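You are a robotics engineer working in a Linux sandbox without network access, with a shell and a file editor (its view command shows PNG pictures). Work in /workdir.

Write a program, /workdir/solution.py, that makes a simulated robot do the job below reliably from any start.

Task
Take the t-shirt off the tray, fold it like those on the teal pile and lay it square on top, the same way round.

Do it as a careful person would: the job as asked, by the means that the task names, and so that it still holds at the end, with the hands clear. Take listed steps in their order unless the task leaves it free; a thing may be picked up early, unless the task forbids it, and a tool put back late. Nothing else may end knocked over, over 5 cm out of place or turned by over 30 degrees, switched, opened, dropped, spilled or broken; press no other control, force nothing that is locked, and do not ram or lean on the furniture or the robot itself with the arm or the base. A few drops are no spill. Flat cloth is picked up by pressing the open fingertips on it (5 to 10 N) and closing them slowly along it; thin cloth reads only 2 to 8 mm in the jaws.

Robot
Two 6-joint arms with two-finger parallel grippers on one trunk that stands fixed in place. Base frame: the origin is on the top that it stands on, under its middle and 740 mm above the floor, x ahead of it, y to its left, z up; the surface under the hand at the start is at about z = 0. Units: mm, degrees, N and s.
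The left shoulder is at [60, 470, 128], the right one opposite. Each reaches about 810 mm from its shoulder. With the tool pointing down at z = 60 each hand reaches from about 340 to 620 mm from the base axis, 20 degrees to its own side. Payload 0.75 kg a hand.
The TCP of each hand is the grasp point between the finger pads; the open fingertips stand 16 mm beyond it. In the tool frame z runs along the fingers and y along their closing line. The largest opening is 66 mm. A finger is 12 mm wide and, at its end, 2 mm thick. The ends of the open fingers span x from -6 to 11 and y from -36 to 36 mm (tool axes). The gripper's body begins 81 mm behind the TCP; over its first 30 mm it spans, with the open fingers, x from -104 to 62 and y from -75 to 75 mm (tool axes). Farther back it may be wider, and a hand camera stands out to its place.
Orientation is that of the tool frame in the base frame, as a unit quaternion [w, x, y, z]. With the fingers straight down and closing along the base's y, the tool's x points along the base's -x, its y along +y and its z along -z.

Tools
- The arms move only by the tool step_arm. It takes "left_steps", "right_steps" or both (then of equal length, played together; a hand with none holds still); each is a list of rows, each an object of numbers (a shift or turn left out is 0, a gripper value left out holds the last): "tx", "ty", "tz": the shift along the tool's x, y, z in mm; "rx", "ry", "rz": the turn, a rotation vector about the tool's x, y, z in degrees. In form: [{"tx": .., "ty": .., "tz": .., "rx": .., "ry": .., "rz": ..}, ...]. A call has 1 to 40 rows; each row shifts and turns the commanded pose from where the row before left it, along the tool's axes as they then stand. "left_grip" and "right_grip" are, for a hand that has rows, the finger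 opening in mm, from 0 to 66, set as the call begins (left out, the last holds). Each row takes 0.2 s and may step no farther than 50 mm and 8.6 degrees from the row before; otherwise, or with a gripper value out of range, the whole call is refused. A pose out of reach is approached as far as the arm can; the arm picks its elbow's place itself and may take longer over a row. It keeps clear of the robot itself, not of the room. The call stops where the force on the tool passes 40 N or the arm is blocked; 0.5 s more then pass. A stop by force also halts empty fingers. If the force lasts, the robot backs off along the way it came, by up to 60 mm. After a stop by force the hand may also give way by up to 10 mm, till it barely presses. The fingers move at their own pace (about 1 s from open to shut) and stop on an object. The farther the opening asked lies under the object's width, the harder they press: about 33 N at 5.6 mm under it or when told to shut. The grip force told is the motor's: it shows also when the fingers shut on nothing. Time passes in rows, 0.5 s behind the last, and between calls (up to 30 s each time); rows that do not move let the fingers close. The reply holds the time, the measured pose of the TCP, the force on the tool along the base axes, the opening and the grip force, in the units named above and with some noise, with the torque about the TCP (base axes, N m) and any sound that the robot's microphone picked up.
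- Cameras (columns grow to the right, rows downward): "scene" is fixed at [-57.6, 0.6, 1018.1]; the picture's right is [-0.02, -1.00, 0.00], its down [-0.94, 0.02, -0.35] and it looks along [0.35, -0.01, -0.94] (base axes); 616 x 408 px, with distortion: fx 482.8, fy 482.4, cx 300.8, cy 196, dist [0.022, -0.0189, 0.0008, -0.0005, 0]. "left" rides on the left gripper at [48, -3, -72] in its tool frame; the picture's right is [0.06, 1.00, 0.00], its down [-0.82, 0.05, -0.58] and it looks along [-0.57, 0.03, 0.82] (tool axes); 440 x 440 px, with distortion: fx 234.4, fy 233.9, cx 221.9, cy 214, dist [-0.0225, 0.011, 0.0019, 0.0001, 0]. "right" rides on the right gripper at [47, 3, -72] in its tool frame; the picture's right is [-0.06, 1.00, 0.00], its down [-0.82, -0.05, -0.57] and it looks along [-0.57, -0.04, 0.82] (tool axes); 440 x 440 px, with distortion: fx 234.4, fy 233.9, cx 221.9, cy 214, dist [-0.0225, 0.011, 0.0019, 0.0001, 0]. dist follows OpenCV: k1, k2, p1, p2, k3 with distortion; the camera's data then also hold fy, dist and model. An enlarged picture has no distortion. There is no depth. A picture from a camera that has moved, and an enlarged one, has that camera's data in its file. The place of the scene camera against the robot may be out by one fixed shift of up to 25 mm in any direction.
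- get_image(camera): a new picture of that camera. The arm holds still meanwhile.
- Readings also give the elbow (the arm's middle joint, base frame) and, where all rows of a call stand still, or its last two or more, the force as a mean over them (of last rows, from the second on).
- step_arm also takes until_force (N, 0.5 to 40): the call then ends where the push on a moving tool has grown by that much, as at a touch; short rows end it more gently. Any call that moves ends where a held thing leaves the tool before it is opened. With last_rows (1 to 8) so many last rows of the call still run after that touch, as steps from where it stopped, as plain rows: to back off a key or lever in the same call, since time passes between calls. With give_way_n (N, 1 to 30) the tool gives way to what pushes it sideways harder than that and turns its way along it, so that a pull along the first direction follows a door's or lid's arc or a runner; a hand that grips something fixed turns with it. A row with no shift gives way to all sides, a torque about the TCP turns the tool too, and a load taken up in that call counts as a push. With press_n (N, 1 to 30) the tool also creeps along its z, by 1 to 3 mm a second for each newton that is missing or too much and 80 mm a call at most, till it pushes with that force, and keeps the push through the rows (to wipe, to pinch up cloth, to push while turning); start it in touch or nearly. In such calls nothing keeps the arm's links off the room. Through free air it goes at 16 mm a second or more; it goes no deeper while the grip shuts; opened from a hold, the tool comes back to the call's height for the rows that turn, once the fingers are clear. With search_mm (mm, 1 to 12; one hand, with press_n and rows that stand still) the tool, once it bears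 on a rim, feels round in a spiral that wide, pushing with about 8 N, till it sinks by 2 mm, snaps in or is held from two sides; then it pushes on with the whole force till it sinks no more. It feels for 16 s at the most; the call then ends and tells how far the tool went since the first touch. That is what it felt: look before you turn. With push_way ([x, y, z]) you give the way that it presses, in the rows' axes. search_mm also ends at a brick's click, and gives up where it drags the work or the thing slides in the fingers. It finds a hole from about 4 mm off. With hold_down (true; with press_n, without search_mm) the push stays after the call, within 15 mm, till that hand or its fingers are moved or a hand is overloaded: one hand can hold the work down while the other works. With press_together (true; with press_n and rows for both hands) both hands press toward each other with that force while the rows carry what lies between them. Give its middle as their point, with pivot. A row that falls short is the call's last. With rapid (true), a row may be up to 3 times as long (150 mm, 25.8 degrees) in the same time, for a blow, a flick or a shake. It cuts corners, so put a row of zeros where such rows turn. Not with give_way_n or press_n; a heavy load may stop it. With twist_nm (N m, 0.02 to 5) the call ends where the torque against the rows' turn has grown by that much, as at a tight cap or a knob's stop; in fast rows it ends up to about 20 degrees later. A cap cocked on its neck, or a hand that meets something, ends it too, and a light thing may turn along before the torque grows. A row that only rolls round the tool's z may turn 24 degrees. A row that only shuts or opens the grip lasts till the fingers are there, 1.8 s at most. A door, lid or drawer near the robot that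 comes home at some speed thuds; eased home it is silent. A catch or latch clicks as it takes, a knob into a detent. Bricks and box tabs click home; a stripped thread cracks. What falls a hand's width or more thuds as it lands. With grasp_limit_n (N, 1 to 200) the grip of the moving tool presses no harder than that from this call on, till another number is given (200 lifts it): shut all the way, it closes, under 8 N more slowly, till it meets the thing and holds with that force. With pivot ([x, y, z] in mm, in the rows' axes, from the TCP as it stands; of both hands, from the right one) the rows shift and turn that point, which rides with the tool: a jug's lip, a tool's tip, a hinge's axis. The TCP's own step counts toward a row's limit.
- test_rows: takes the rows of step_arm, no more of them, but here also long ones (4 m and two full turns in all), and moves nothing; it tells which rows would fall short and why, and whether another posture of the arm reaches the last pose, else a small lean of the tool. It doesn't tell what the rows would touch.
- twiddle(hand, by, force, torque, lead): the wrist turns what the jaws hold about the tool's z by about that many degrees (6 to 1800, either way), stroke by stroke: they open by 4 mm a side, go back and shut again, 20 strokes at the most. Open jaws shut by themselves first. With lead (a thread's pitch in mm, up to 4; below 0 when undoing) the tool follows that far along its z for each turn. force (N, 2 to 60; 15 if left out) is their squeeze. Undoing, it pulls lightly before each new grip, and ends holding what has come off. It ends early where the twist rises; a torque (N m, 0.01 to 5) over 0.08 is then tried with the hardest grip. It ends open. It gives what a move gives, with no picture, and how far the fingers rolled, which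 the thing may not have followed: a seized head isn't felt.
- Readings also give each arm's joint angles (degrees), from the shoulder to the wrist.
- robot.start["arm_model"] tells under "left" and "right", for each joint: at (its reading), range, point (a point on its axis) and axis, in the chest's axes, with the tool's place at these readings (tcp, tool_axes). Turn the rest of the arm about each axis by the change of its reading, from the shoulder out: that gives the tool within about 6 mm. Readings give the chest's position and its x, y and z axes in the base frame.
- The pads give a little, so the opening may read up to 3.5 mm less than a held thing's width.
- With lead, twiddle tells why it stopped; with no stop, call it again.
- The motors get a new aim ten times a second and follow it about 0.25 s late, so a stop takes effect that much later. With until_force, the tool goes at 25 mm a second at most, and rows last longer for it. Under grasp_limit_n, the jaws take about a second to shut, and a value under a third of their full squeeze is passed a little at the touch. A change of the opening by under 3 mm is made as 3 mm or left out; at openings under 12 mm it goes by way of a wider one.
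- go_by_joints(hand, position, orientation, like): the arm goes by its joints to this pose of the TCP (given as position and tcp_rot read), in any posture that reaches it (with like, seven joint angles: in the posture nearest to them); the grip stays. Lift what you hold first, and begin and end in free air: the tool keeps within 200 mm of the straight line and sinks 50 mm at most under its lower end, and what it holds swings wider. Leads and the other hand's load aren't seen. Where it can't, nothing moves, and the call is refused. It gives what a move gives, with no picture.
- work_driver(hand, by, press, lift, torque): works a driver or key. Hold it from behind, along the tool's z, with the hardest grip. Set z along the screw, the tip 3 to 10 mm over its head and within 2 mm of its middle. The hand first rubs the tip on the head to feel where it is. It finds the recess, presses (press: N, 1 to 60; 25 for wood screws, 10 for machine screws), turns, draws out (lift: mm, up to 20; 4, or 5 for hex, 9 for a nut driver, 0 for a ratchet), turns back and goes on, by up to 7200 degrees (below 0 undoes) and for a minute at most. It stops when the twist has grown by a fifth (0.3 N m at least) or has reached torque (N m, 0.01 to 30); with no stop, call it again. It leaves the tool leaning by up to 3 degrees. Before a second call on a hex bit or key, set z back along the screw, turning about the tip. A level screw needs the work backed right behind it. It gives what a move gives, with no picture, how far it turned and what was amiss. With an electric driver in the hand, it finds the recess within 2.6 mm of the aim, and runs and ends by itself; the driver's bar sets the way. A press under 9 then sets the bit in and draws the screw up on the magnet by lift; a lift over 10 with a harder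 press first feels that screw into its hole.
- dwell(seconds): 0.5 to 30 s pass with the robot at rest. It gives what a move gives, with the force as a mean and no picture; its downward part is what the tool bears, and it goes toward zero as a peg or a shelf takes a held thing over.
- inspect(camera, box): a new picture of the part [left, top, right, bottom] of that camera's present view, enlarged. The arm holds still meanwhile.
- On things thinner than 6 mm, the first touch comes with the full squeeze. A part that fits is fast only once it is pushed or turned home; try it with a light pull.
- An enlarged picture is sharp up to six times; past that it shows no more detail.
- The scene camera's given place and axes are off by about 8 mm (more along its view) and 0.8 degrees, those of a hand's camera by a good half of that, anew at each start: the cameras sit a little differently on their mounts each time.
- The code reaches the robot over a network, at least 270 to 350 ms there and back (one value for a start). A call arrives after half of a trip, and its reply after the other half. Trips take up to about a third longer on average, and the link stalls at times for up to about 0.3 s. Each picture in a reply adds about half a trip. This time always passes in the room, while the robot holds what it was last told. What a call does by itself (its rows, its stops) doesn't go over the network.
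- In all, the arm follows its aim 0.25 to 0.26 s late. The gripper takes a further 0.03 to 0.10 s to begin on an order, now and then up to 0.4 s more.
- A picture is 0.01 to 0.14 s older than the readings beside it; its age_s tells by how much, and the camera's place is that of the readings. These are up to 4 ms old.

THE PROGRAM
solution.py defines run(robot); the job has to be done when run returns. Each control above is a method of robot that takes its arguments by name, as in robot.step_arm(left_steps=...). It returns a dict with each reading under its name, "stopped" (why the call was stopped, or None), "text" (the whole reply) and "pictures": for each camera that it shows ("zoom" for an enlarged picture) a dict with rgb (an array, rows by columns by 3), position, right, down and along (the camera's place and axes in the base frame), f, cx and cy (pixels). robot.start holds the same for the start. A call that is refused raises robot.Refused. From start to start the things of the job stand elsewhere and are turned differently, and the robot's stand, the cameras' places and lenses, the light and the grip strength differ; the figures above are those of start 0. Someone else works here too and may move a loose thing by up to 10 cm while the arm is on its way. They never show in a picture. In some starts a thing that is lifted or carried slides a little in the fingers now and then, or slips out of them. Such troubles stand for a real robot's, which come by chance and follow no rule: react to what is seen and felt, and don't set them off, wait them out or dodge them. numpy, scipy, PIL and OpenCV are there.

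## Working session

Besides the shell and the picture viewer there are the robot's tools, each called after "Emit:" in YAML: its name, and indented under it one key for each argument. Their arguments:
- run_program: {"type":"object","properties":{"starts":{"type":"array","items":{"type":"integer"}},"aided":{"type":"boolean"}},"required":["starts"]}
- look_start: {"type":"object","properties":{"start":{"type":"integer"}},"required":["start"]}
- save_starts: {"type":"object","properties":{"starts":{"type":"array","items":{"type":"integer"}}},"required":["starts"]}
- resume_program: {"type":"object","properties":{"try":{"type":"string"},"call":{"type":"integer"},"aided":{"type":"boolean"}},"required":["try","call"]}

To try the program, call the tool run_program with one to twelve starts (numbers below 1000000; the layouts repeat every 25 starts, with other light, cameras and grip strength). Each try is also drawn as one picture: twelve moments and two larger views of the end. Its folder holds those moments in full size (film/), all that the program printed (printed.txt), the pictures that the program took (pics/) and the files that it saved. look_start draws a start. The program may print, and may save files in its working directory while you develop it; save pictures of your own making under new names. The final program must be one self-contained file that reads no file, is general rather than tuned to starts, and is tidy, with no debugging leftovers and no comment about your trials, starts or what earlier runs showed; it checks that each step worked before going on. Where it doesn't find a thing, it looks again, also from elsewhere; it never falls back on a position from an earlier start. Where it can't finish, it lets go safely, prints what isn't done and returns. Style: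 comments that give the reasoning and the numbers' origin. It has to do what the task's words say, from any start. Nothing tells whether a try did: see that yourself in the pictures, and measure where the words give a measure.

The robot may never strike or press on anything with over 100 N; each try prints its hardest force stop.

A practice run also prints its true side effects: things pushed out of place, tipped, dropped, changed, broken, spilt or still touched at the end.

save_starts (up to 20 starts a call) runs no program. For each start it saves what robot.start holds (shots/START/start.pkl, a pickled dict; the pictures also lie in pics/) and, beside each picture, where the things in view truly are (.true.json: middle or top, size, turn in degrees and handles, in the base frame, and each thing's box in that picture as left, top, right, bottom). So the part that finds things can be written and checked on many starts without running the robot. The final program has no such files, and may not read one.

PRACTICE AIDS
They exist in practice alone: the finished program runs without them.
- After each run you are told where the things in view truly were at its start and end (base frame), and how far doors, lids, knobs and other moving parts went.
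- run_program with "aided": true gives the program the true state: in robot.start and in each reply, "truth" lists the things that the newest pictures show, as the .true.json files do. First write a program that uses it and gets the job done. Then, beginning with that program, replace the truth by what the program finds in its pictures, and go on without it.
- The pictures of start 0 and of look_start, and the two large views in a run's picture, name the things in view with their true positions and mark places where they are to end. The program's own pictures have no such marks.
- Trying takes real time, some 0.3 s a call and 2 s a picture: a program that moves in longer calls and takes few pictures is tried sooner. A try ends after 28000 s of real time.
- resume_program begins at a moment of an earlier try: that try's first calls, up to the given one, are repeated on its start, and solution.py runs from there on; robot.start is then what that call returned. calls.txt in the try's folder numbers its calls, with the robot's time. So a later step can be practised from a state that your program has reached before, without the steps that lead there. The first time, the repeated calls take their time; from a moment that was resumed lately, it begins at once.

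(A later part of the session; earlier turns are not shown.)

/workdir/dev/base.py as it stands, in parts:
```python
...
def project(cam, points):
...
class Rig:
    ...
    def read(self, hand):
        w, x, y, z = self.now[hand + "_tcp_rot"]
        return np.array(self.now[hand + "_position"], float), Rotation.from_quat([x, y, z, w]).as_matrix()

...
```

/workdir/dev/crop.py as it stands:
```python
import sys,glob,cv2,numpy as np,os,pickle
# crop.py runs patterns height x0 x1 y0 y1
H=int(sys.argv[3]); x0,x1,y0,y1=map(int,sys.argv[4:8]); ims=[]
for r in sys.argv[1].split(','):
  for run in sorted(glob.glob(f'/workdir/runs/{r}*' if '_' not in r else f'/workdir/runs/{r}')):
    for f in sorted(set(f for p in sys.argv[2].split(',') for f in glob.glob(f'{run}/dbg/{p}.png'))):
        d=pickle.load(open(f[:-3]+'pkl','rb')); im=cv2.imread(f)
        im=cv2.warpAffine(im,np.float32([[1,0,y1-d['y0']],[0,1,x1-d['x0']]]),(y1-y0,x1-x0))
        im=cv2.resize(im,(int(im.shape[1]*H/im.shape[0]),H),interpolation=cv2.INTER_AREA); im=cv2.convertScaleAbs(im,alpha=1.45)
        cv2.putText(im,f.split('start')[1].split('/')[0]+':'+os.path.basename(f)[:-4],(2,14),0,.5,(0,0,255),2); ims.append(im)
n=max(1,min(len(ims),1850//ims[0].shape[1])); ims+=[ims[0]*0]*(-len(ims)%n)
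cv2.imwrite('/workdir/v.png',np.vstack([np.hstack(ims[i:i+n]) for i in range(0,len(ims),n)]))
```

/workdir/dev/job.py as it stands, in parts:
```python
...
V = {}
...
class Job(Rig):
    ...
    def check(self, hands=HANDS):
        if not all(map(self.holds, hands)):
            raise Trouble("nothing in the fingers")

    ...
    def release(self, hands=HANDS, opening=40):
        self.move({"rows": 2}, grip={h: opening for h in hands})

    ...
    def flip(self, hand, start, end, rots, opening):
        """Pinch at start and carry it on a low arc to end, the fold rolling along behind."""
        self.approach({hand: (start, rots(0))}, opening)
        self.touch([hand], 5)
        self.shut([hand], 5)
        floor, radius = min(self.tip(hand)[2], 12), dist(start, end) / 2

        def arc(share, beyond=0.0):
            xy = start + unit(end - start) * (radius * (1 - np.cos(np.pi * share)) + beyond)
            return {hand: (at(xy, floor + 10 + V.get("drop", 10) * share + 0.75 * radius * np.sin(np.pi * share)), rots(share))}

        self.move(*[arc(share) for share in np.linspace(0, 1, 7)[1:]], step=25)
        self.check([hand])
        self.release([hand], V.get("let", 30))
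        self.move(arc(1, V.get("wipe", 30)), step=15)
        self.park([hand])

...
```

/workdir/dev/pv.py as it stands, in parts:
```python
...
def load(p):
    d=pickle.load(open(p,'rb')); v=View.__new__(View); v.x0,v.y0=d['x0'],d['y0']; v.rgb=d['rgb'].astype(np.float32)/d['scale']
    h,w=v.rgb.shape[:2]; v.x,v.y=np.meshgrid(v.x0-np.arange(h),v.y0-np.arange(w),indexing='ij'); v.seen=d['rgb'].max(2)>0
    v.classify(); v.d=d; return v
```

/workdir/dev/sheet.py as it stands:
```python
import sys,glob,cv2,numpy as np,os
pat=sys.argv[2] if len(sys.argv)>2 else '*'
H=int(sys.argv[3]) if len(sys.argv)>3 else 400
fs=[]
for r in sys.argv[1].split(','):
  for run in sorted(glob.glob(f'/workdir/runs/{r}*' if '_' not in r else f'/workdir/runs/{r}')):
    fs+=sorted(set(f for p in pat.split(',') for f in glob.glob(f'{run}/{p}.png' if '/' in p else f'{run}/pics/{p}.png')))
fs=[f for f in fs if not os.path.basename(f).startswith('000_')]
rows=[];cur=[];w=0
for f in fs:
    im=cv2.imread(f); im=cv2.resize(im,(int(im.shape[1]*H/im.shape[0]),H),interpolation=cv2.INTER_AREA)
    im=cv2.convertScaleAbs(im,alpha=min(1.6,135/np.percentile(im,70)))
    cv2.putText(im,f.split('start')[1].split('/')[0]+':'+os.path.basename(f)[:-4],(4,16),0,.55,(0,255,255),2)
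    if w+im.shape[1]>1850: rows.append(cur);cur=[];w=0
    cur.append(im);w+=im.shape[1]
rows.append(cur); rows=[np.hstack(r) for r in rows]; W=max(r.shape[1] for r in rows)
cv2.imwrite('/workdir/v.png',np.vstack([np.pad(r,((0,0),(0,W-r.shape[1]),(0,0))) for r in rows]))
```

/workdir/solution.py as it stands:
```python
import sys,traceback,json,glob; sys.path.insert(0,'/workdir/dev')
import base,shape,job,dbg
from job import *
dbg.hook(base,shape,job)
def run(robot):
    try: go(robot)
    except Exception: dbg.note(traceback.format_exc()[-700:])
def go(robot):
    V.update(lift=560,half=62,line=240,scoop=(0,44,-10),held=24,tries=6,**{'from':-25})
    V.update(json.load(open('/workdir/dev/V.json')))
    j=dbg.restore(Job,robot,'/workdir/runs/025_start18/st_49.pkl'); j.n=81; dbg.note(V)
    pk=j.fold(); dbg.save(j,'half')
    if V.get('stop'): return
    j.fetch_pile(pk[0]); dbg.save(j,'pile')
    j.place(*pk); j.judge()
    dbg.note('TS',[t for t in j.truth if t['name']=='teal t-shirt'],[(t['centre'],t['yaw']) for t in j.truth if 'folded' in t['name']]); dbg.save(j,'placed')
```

```bash
cd /workdir; cat runs/026_start18/log.txt | cut -c1-250; python3 dev/crop.py 026_start18 '*side' 500 40 590 -350 250
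```

```text
[81 216s 630r] {'lift': 560, 'half': 62, 'line': 240, 'scoop': (0, 44, -10), 'held': 24, 'tries': 6, 'from': -25, 'steps': ['sleeve', 'hem'], 'lines': [127, 102]}
[83 216s 634r] flatten 166440 shirt [0.57, 552.41, -58.12, 179.67] hem [0.89, -181.98] print 0
[83 216s 634r] ready? [[33.0, 473.0], [18.0, 482.0], [32.0, 480.0]] [344.1 342.1 343. ] [228.6 229.4]
[84 222s 639r]    l [453.5 164.7  10.2] F[ 2.  -1.7  3.7] g33.6/0
[85 224s 648r]    l [455.  163.9   6. ] F[-2.1  3.  10.3] g33.0/0
[86 228s 660r]    l [456.6 164.2   5.6] F[1.5 2.2 8.2] g2.0/33
[87 231s 675r]    l [450.7 -18.1  18.1] F[-6.2  8.3  1. ] g2.0/32
[88 233s 684r]    l [452.6 -19.4  18. ] F[ 1.5 -1.5  3.3] g30.0/0
[89 234s 691r]    l [449.2 -46.8  16. ] F[-10.9  14.4   0.1] g30.0/0
[90 239s 702r]    l [300.8 533.9 231.9] F[ 1.6  1.1 -1.7] g30.0/0
[92 244s 706r]    l [116.  109.3  17.1] F[ 0.8 -0.7  3. ] g34.0/0
[93 246s 715r]    l [113.2 108.1   7. ] F[ 4.  -2.2 12.1] g33.6/0
[94 249s 728r]    l [111.8 108.7   6.7] F[1.  0.8 7.7] g1.2/33
[95 252s 741r]    l [114.7 -10.8  20.7] F[-3.5 15.7  0. ] g0.6/33
[95 252s 741r] ~~~~~~~~~~~~~~~~~~~~~~~~~~^^^^^^^^^^^^^^^^^^^^^^
  File "/workdir/dev/job.py", line 385, in fold_hem
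    self.flip(hand, shirt.xy(u, -s * v), shirt.xy(u, -s * (2 * V["lines"][1] - v)),
    ~~~~~~~~~^^^^^^^^^^^^^^^^^^^^^^^^^^^^^^^^^^^^^^^^^^^^^^^^^^^^^^^^^^^^^^^^^^^^^^
              lambda share: turn([s * np.radians(V.get("roll", 20)) * share, 0, 0]) @ tool(0, -20), 34)
              ^^^^^^^^^^^^^^^^^^^^^^^^^^^^^^^^^^^^^^^^^^^^^^^^^^^^^^^^^^^^^^^^^^^^^^^^^^^^^^^^^^^^^^^^^
  File "/workdir/dev/job.py", line 368, in flip
    self.check([hand])
    ~~~~~~~~~~^^^^^^^^
  File "/workdir/dev/job.py", line 97, in check
    raise Trouble("nothing in the fingers")
base.Trouble: nothing in the fingers
```

```bash
cd /workdir; python3 - <<'E'
s=open('dev/job.py').read()
s=s.replace('''        self.check([hand])
        self.release([hand], V.get("let", 30))''','''        self.release([hand], V.get("let", 30))''')
open('dev/job.py','w').write(s)
s=open('solution.py').read()
s=s.replace("V.update(json.load(open('/workdir/dev/V.json')))","V.update(json.load(open('/workdir/dev/V.json'))[str(int(os.getcwd().split('/')[-1][:3]))])").replace('import sys,','import os,sys,')
open('solution.py','w').write(s)
E
cat > dev/V.json <<'E'
{"27":{"steps":["sleeve","hem"],"lines":[127,102],"in":18,"stop":1},
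 "28":{"steps":["side"],"lines":[127,96],"stop":1},
 "29":{"steps":["hem","sleeve"],"lines":[127,102],"in":18,"roll":0,"stop":1}}
E
```

```text
(no output)
```

Emit:
resume_program:
  try: "025_start18"
  call: 80
  aided: true

```text
start 18: the program ran to its end; ended at 332 s after 42 calls; force stops 0; side effects: none; picture: runs/027_start18/film.png
truly, at the start (base frame, mm): teal t-shirt middle [297.0, -144.0, 32.0], its own corners (two of the hem, then the upper outer ends) [[401.0, -189.0, 6.0], [295.0, -84.0, 5.0], [297.0, -103.0, 24.0], [337.0, -224.0, 5.0]], the middle of its top edge [228.0, -128.0, 9.0], 21% lying open; folded teal t-shirt middle [321.0, 583.0, 31.0], turned 91.0 degrees; folded teal t-shirt middle [313.0, 578.0, 10.0], turned 89.0 degrees; laundry tray middle [295.0, -145.0, 11.0], turned 93.0 degrees
truly, at the end (base frame, mm): teal t-shirt middle [425.0, -56.0, 12.0], its own corners (two of the hem, then the upper outer ends) [[556.0, -125.0, -14.0], [547.0, -3.0, 0.0], [458.0, -31.0, 12.0], [447.0, -72.0, 12.0]], the middle of its top edge [527.0, -55.0, -10.0], 28% lying open; folded teal t-shirt middle [321.0, 583.0, 31.0], turned 91.0 degrees; folded teal t-shirt middle [313.0, 578.0, 10.0], turned 89.0 degrees; laundry tray middle [351.0, -488.0, 11.0], turned 93.0 degrees
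```

Emit:
resume_program:
  try: "025_start18"
  call: 80
  aided: true

```text
start 18: the program ran to its end; ended at 306 s after 26 calls; force stops 0; side effects: none; picture: runs/028_start18/film.png
truly, at the start (base frame, mm): teal t-shirt middle [297.0, -144.0, 32.0], its own corners (two of the hem, then the upper outer ends) [[401.0, -189.0, 6.0], [295.0, -84.0, 5.0], [297.0, -103.0, 24.0], [337.0, -224.0, 5.0]], the middle of its top edge [228.0, -128.0, 9.0], 21% lying open; folded teal t-shirt middle [321.0, 583.0, 31.0], turned 91.0 degrees; folded teal t-shirt middle [313.0, 578.0, 10.0], turned 89.0 degrees; laundry tray middle [295.0, -145.0, 11.0], turned 93.0 degrees
truly, at the end (base frame, mm): teal t-shirt middle [427.0, -49.0, 11.0], its own corners (two of the hem, then the upper outer ends) [[530.0, -72.0, -26.0], [532.0, -16.0, -50.0], [451.0, -47.0, 9.0], [455.0, -72.0, 14.0]], the middle of its top edge [515.0, -42.0, 1.0], 23% lying open; folded teal t-shirt middle [321.0, 583.0, 31.0], turned 91.0 degrees; folded teal t-shirt middle [313.0, 578.0, 10.0], turned 89.0 degrees; laundry tray middle [351.0, -488.0, 11.0], turned 93.0 degrees
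```

Emit:
resume_program:
  try: "025_start18"
  call: 80
  aided: true

```text
start 18: the program ran to its end; ended at 309 s after 35 calls; force stops 0; side effects: none; picture: runs/029_start18/film.png
truly, at the start (base frame, mm): teal t-shirt middle [297.0, -144.0, 32.0], its own corners (two of the hem, then the upper outer ends) [[401.0, -189.0, 6.0], [295.0, -84.0, 5.0], [297.0, -103.0, 24.0], [337.0, -224.0, 5.0]], the middle of its top edge [228.0, -128.0, 9.0], 21% lying open; folded teal t-shirt middle [321.0, 583.0, 31.0], turned 91.0 degrees; folded teal t-shirt middle [313.0, 578.0, 10.0], turned 89.0 degrees; laundry tray middle [295.0, -145.0, 11.0], turned 93.0 degrees
truly, at the end (base frame, mm): teal t-shirt middle [309.0, -60.0, 8.0], its own corners (two of the hem, then the upper outer ends) [[77.0, -118.0, 18.0], [80.0, -45.0, 20.0], [439.0, -39.0, 17.0], [432.0, -78.0, 24.0]], the middle of its top edge [524.0, -57.0, 1.0], 55% lying open; laundry tray middle [351.0, -488.0, 11.0], turned 93.0 degrees
```

```bash
cd /workdir; for r in 027 028 029; do grep -E "strip|packet|rouble|CK" runs/${r}_start18/log.txt | cut -c1-250; done; python3 dev/crop.py 027,028,029 '*side,*packet' 500 40 590 -240 130
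```

```text
[115 302s 287r] strip [[-102.0, 102.0], [-112.0, 105.0], [-120.0, 106.0], [-119.0, 106.0], [-110.0, 105.0]] [204.  217.  226.1 225.  215.1]
[123 332s 520r] packet [438.  -51.8] 2.3 [246.9 225.4] fill 0.88 fold [np.float64(230.0), np.float64(237.0), np.float64(230.0)] edges [[-110.0, 104.0], [-111.0, 106.0], [-112.0, 111.0]]
[123 332s 520r] CK half call 123 {'own_corners': [[556, -125, -14], [547, -3, 0], [458, -31, 12], [447, -72, 12]], 'neck': [527, -55, -10], 'lies_open': 0.28, 'top_z': 48}
[99 272s 391r] strip [[-102.0, 79.0], [-103.0, 81.0], [-104.0, 85.0], [-102.0, 79.0], [-96.0, 74.0]] [181.  184.1 189.1 181.  170.1]
[107 305s 640r] packet [438.5 -46.9] -0.5 [221.9 189.9] fill 0.94 fold [np.float64(222.0), np.float64(224.0), np.float64(225.0)] edges [[-102.0, 81.0], [-105.0, 82.0], [-104.0, 84.0]]
[107 305s 640r] CK half call 107 {'own_corners': [[530, -72, -26], [532, -16, -50], [451, -47, 9], [455, -72, 14]], 'neck': [515, -42, 1], 'lies_open': 0.23, 'top_z': 41}
[115 304s 474r] strip [[-99.0, 100.0], [-110.0, 107.0], [-112.0, 116.0], [-101.0, 113.0], [-87.0, 105.0]] [199.  217.  228.1 214.  192. ]
    raise Trouble(reply["stopped"] or "an arm fell short of its way")
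base.Trouble: an arm fell short of its way
```

View /workdir/v.png

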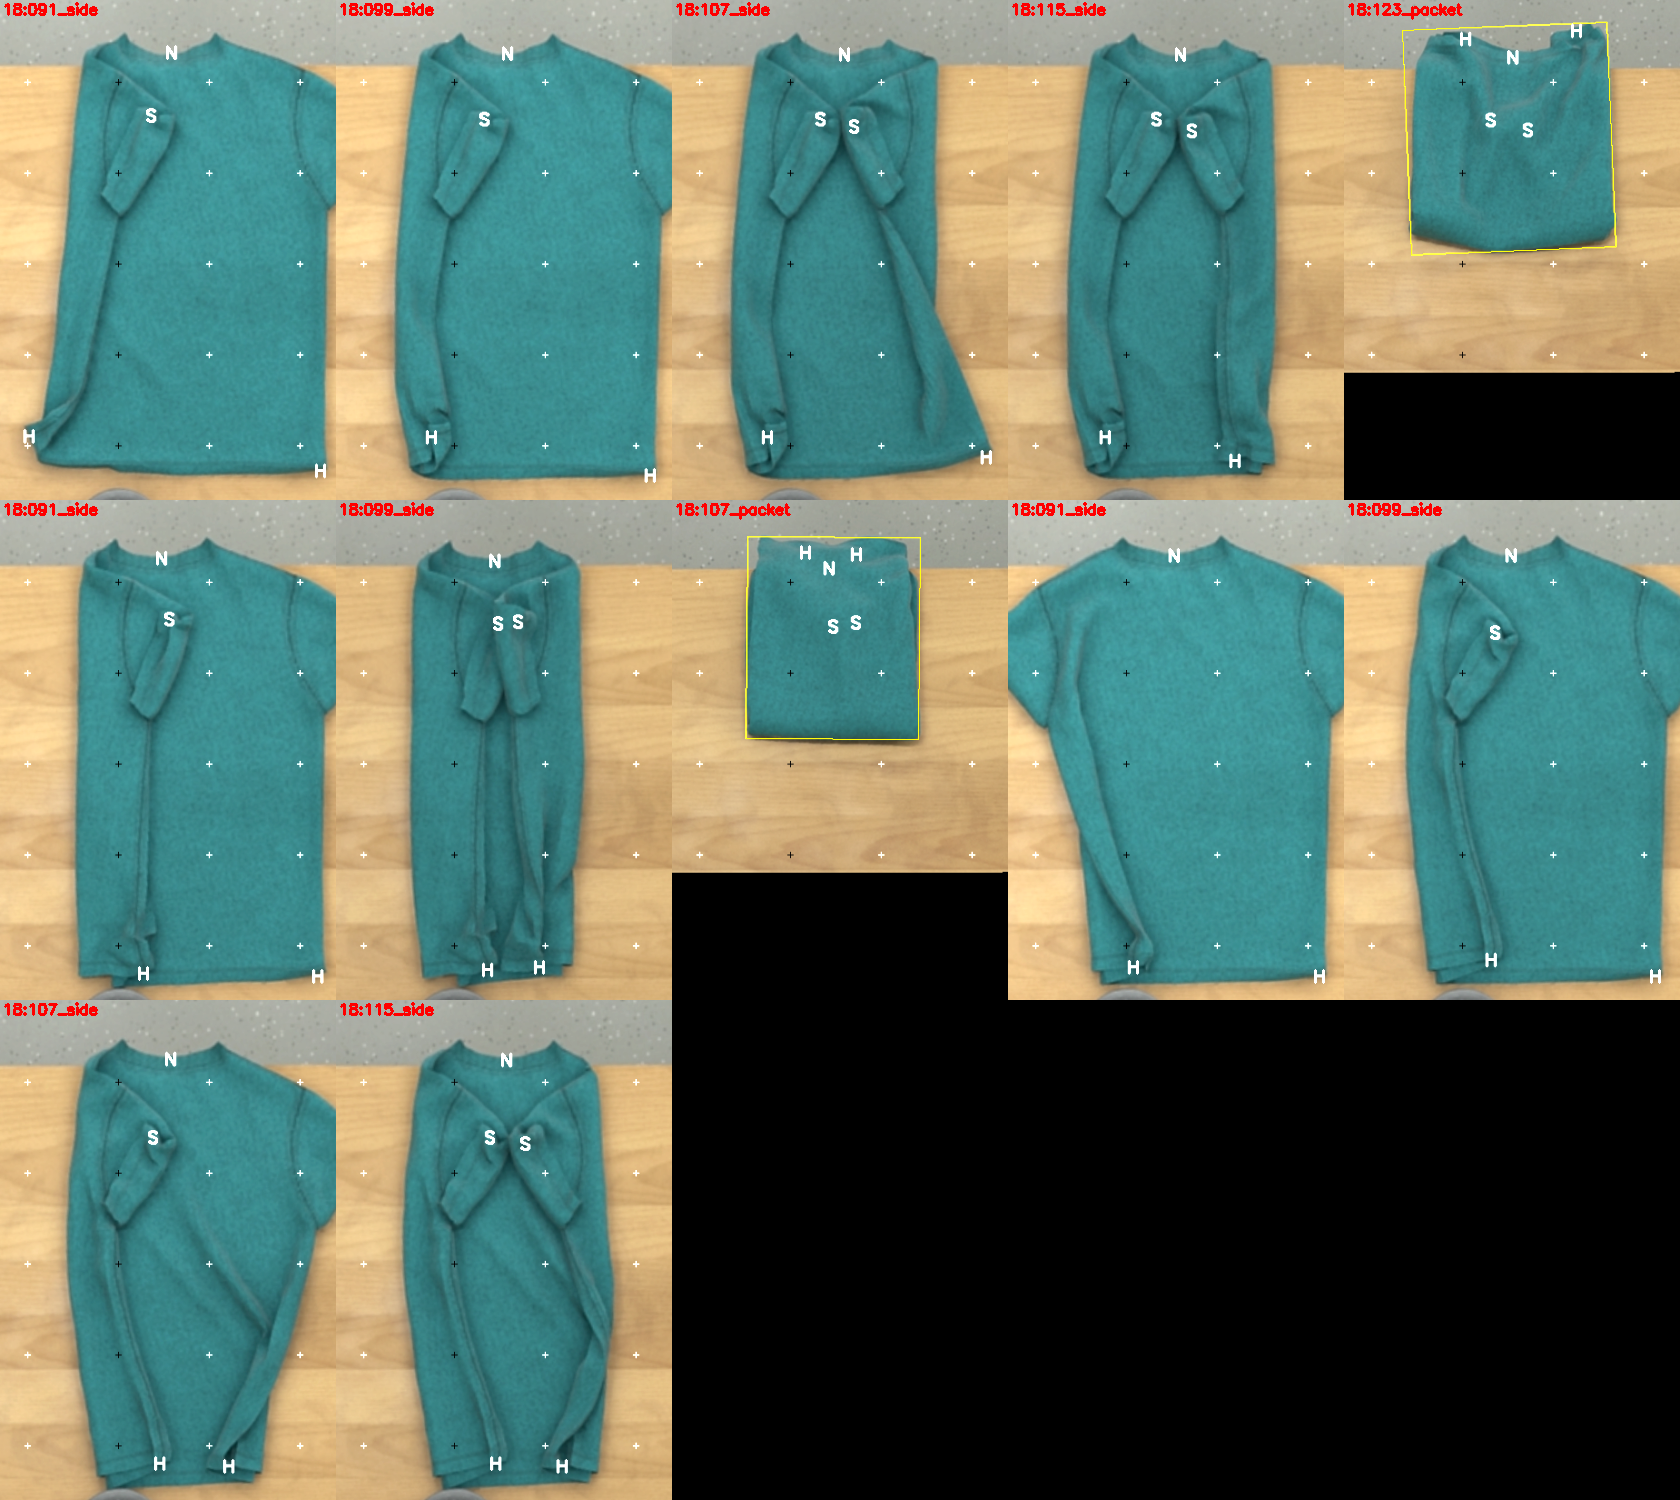

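```bash
cd /workdir; tail -22 runs/029_start18/log.txt | cut -c1-400; tail -11 runs/028_start18/log.txt | cut -c1-200
```

```text
[106 283s 360r]    r [ 297.4 -538.8  239.2] F[-5.4  1.9 -3.3] g29.6/0
[108 288s 368r]    r [ 423.2 -275.7   13.8] F[0.6 0.8 4.4] g33.6/0
[109 290s 384r]    r [ 424.2 -274.6    5.6] F[-2.4 -4.3 11.4] g34.2/2
[110 294s 414r]    r [ 419.9 -273.3    5.2] F[-5.5 -3.1  8.5] g2.2/33
[111 297s 436r]    r [ 427.2 -101.9   24. ] F[-7.8 -7.9  0.5] g2.2/33
[112 299s 449r]    r [ 427.7 -102.    24.3] F[-7.6 -8.7 -0.8] g30.2/0
[113 300s 459r]    r [428.8 -71.5  23.4] F[-9.7 -9.3 -0.3] g30.2/0
[114 304s 473r]    r [ 298.1 -541.5  231. ] F[ 1.8 -1.1 -5.1] g30.2/0
[115 304s 474r] strip [[-99.0, 100.0], [-110.0, 107.0], [-112.0, 116.0], [-101.0, 113.0], [-87.0, 105.0]] [199.  217.  228.1 214.  192. ]
[115 304s 474r] hem {'left': np.float64(483.79615597615003), 'right': np.float64(475.09055997038035)}
[116 309s 478r]    l [66.9 -3.9 54.5] F[ 0.5 -1.   3. ] g36.2/0 r [  81.4 -129.4   32.6] F[-0.4  0.5  4.7] g36.2/0 left hand out of reach, approached as far as the arm can: row 17 (row 17: the arm would meet the robot's body; short by 19.0 mm and 0.0 degrees)
[116 309s 478r] ^^^^^^^^^^^^^^^^^^^^^^^^^^^^^^^^^^^^^^^^^^^^^
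              {h: (at(xy, hover), rot) for h, (xy, rot) in poses.items()},
              ^^^^^^^^^^^^^^^^^^^^^^^^^^^^^^^^^^^^^^^^^^^^^^^^^^^^^^^^^^^^
              {h: (at(xy, floor + 16) - 8 * rot[:, 2] * [1, 1, 0], rot) for h, (xy, rot) in poses.items()} | {"step": 20},
              ^^^^^^^^^^^^^^^^^^^^^^^^^^^^^^^^^^^^^^^^^^^^^^^^^^^^^^^^^^^^^^^^^^^^^^^^^^^^^^^^^^^^^^^^^^^^^^^^^^^^^^^^^^^^
              grip={h: opening for h in poses})
              ^^^^^^^^^^^^^^^^^^^^^^^^^^^^^^^^^
  File "/workdir/dev/base.py", line 313, in move
    raise Trouble(reply["stopped"] or "an arm fell short of its way")
base.Trouble: an arm fell short of its way

[99 272s 391r] strip [[-102.0, 79.0], [-103.0, 81.0], [-104.0, 85.0], [-102.0, 79.0], [-96.0, 74.0]] [181.  184.1 189.1 181.  170.1]
[99 272s 391r] hem {'left': np.float64(470.91019322644814), 'right': np.float64(468.2045000460004)}
[100 277s 398r]    l [82.  21.3 11.3] F[-0.3 -2.   3.8] g36.0/0 r [  85.9 -111.    14.8] F[-0.5  1.   4.1] g35.6/0
[101 279s 416r]    l [82.2 20.   9. ] F[-1.2  4.5  8.9] g36.0/0 r [  86.6 -108.9    7.3] F[ 0.3 -5.7  7.5] g35.6/0
[102 286s 487r]    l [82.6 18.   8.8] F[ 0.7  6.1 10.1] g5.4/4 r [  87.6 -106.5    8. ] F[ 1.7 -4.4  7.7] g6.8/4
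[103 292s 550r]    l [538.9  15.3  14.3] F[ 2.2 -2.9  2.7] g3.6/33 r [ 532.2 -110.4   20.5] F[-8.9 -3.8  1.3] g3.2/33
[104 298s 609r]    l [540.5  15.9  12.5] F[-6.2  3.8  0.4] g30.4/0 r [ 534.9 -110.    20.4] F[-7.7 -3.6  1.5] g30.2/0
[105 301s 632r]    l [578.3  18.1  43.3] F[ 3.6 -3.4 -3.3] g30.4/0 r [ 576.2 -110.4   65.3] F[ 8.7  4.4 -0.1] g30.2/0
[106 305s 638r]    l [307.2 535.8 232.7] F[ 2.2  0.2 -2.6] g30.4/0 r [ 304.8 -537.3  228.6] F[ 5.9 -0.8  1.2] g30.2/0
[107 305s 640r] packet [438.5 -46.9] -0.5 [221.9 189.9] fill 0.94 fold [np.float64(222.0), np.float64(224.0), np.float64(225.0)] edges [[-102.0, 81.0], [-105.0, 82.0], [-104.0, 84.0]]
[107 305s 640r] CK half call 107 {'own_corners': [[530, -72, -26], [532, -16, -50], [451, -47, 9], [455, -72, 14]], 'neck': [515, -42, 1], 'lies_open': 0.23, 'top_z': 41}
```

```bash
cd /workdir/dev; python3 - <<'E'
import pickle,glob,numpy as np
from base import *
rows=[]
for k in range(88):
    c=pickle.load(open(f'/workdir/shots/{k}/start.pkl','rb'))['pictures']['scene']
    H,W=c['rgb'].shape[:2]
    def ok(x,y):
        u=project(c,[x,y,0]); return 1<u[0]<W-2 and 1<u[1]<H-2
    lim=lambda x,s:max([y for y in range(-200,700,10) if ok(x,s*y)] or [-999])
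    rows.append((min(lim(90,1),lim(320,1),lim(500,1)),k,[lim(x,1) for x in (90,320,500)],[-lim(x,-1) for x in (90,320,500)],min([x for x in range(-100,400,10) if ok(x,-55)]),max([x for x in range(100,900,10) if ok(x,-55)])))
for r in sorted(rows)[:12]: print(r)
print([r for r in rows if max(r[3])>-330 or r[4]>50 or r[5]<590])
E
cd ..; python3 dev/sheet.py 025_start25 'dbg/*state,dbg/*line,dbg/*diag' 300
```

```text
(-40, 74, [340, 300, -40], [-690, -690, -690], -100, 500)
(60, 82, [60, 230, 360], [-690, -690, -690], -70, 890)
(90, 25, [90, 140, 170], [-690, -690, -660], -100, 780)
(220, 60, [220, 330, 280], [-690, -690, -690], -20, 870)
(340, 10, [340, 690, 670], [-590, -690, -690], -70, 890)
(350, 24, [350, 640, 630], [-570, -690, -690], -40, 890)
(480, 67, [480, 640, 690], [-240, -640, -600], 10, 890)
(490, 51, [490, 690, 690], [-640, -690, -690], -90, 890)
(520, 52, [520, 680, 640], [-400, -510, -600], -100, 700)
(520, 59, [520, 620, 690], [-450, -580, -560], -10, 850)
(520, 75, [520, 690, 690], [-180, -610, -560], 30, 890)
(530, 7, [530, 660, 690], [-310, -620, -590], -10, 890)
[(530, 7, [530, 660, 690], [-310, -620, -590], -10, 890), (530, 15, [530, 680, 690], [-240, -610, -590], 30, 890), (480, 67, [480, 640, 690], [-240, -640, -600], 10, 890), (-40, 74, [340, 300, -40], [-690, -690, -690], -100, 500), (520, 75, [520, 690, 690], [-180, -610, -560], 30, 890), (540, 77, [540, 690, 690], [-290, -660, -620], 0, 890)]
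```

View /workdir/v.png

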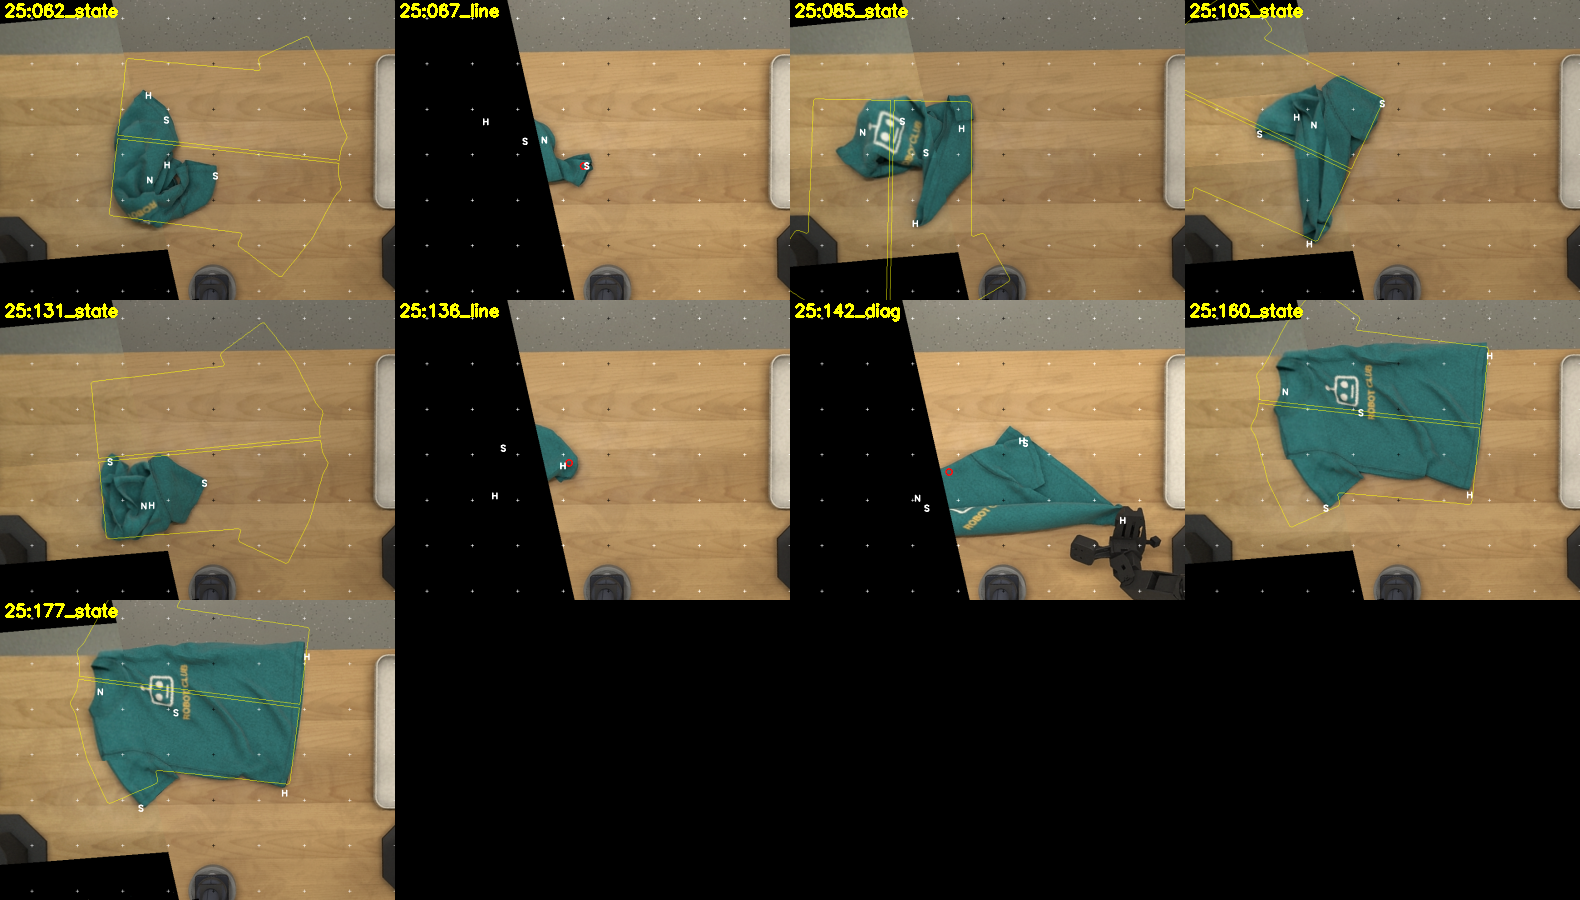

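```bash
cd /workdir; grep -h -B1 -A2 "out of reach" runs/025_start*/log.txt | cut -c1-420 | head -40; grep -h calibration runs/025_start*/log.txt | cut -c1-120
```

```text
[137 357s 2126r] flatten 153626 shirt [0.52, 514.14, -56.06, -175.02] hem [0.62, -174.1] print 0
[138 362s 2148r]    l [67.5 36.6 56.7] F[-0.3  7.4  0.6] g35.6/0 r [ 113.  -241.    56.5] F[1.1 0.3 4.3] g36.0/0 left hand out of reach, approached as far as the arm can: row 16 (row 16: the arm would meet the robot's body; short by 9.0 mm and 0.0 degrees)
[138 362s 2148r] TROUBLE flatten_once an arm fell short of its way
[139 363s 2156r]    l [67.6 36.2 56.4] F[0.1 2.8 2. ] g40.3/0 r [ 110.8 -242.3   54.4] F[2.2 2.4 2.8] g40.0/0
--
[150 384s 2250r] flatten 153647 shirt [0.52, 514.17, -56.09, -175.04] hem [0.62, -174.13] print 0
[151 390s 2269r]    l [69.8 29.9 51.2] F[ 0.5 -1.6  3.8] g35.6/0 r [ 106.4 -243.2   35.2] F[0.2 0.  4. ] g36.0/0 left hand out of reach, approached as far as the arm can: row 17 (row 17: the arm would meet the robot's body; short by 12.0 mm and 0.0 degrees)
[151 390s 2269r] TROUBLE flatten_once an arm fell short of its way
[151 390s 2269r] Traceback (most recent call last):
--
[99 274s 1663r] hem {'left': np.float64(470.67889431276893), 'right': np.float64(462.95844095701733)}
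[100 279s 1669r]    l [78.2 18.1 25. ] F[ 2.2 -1.  11.8] g35.5/0 r [  83.6 -147.8   13.2] F[2.5 1.3 2.6] g36.2/0 left hand out of reach, approached as far as the arm can: row 18 (row 18: the arm would meet the robot's body; short by 4.0 mm and 0.0 degrees)
[100 279s 1669r]           {h: (at(xy, floor + 16) - 8 * rot[:, 2] * [1, 1, 0], rot) for h, (xy, rot) in poses.items()} | {"step": 20},
              ^^^^^^^^^^^^^^^^^^^^^^^^^^^^^^^^^^^^^^^^^^^^^^^^^^^^^^^^^^^^^^^^^^^^^^^^^^^^^^^^^^^^^^^^^^^^^^^^^^^^^^^^^^^^
--
[219 588s 2809r] hem {'left': np.float64(475.8459698023216), 'right': np.float64(470.7919859554379)}
[220 593s 2812r]    l [75.9 32.5 49.8] F[-0.2  3.8  1.4] g35.8/0 r [  79.1 -137.    36.6] F[ 0.8 -0.4  4.1] g35.5/0 left hand out of reach, approached as far as the arm can: row 16 (row 16: the arm would meet the robot's body; short by 20.0 mm and 0.0 degrees)
[220 593s 2812r]           {h: (at(xy, floor + 16) - 8 * rot[:, 2] * [1, 1, 0], rot) for h, (xy, rot) in poses.items()} | {"step": 20},
              ^^^^^^^^^^^^^^^^^^^^^^^^^^^^^^^^^^^^^^^^^^^^^^^^^^^^^^^^^^^^^^^^^^^^^^^^^^^^^^^^^^^^^^^^^^^^^^^^^^^^^^^^^^^^
--
[142 399s 2275r]    l [494.2 217.7  29.7] F[-9.8 -5.9 -2.4] g1.7/33 r [ 492.7 -221.7   25.9] F[-8.8  7.3 -0.2] g3.8/33
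[143 402s 2289r]    l [505.4 239.   28. ] F[-6.5  3.2  0.3] g39.7/0 r [ 487.9 -209.9   25.9] F[ 2.1  0.6 -0.6] g39.8/0 right hand out of reach, approached as far as the arm can: row 1 (row 1: the arm can't take that pose from this posture; short by 0.0 mm and 3.0 degrees)
[143 402s 2289r] TROUBLE flatten_once an arm fell short of its way
[144 403s 2294r]    l [505.3 239.1  27.2] F[ 3.2 -1.5  2.2] g39.7/0 r [ 501.7 -239.5   21.4] F[5.7 2.9 1.9] g39.8/0
[26 47s 48r] calibration [0.6 0.5 0.3 0.7 0.4 0.2 1.2 0.1 0.6 1.6 2.  0.1]
[26 46s 50r] calibration [1.2 0.2 0.4 0.8 0.5 0.7 2.  0.9 0.7 1.  1.  0.7]
[26 46s 51r] calibration [0.5 0.5 0.4 0.3 0.3 0.  0.9 0.7 0.5 0.6 0.8 0.7]
[26 47s 37r] calibration [0.6 0.6 0.4 0.6 0.5 0.2 1.  0.2 0.1 0.3 0.7 0.5]
[26 48s 51r] calibration [0.5 0.6 0.5 0.3 0.5 0.3 0.8 0.8 0.5 0.  0.6 0.5]
[26 48s 47r] calibration [1.6 0.5 0.7 0.5 1.4 0.3 0.8 0.1 0.4 1.  1.1 0.7]
[26 46s 35r] calibration [ 1.1  0.5  0.8  0.4  0.4  0.8  1.   5.1 34.   1.4  1.   0.8]
[26 47s 37r] calibration [0.2 0.6 0.7 1.1 1.  0.5 0.8 0.7 0.5 1.3 0.9 0.7]
[26 48s 35r] calibration [0.2 0.7 0.6 0.7 0.4 0.1 0.6 0.8 0.8 1.1 1.2 0.2]
[26 47s 36r] calibration [0.8 0.5 0.5 0.8 0.4 0.3 1.  0.2 0.9 0.9 0.6 0.8]
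[26 47s 37r] calibration [ 1.1  0.6  0.4  0.2  0.1  0.8  0.8 22.5  2.1 86.4  2.2  0.5]
[26 47s 46r] calibration [0.7 0.7 0.4 0.7 0.8 0.6 1.1 0.8 0.8 0.8 1.  0.6]
```

```bash
cd /workdir; python3 dev/sheet.py 025_start21,025_start15,025_start9,025_start74 'dbg/*state,dbg/*diag' 200
```

```text
(no output)
```

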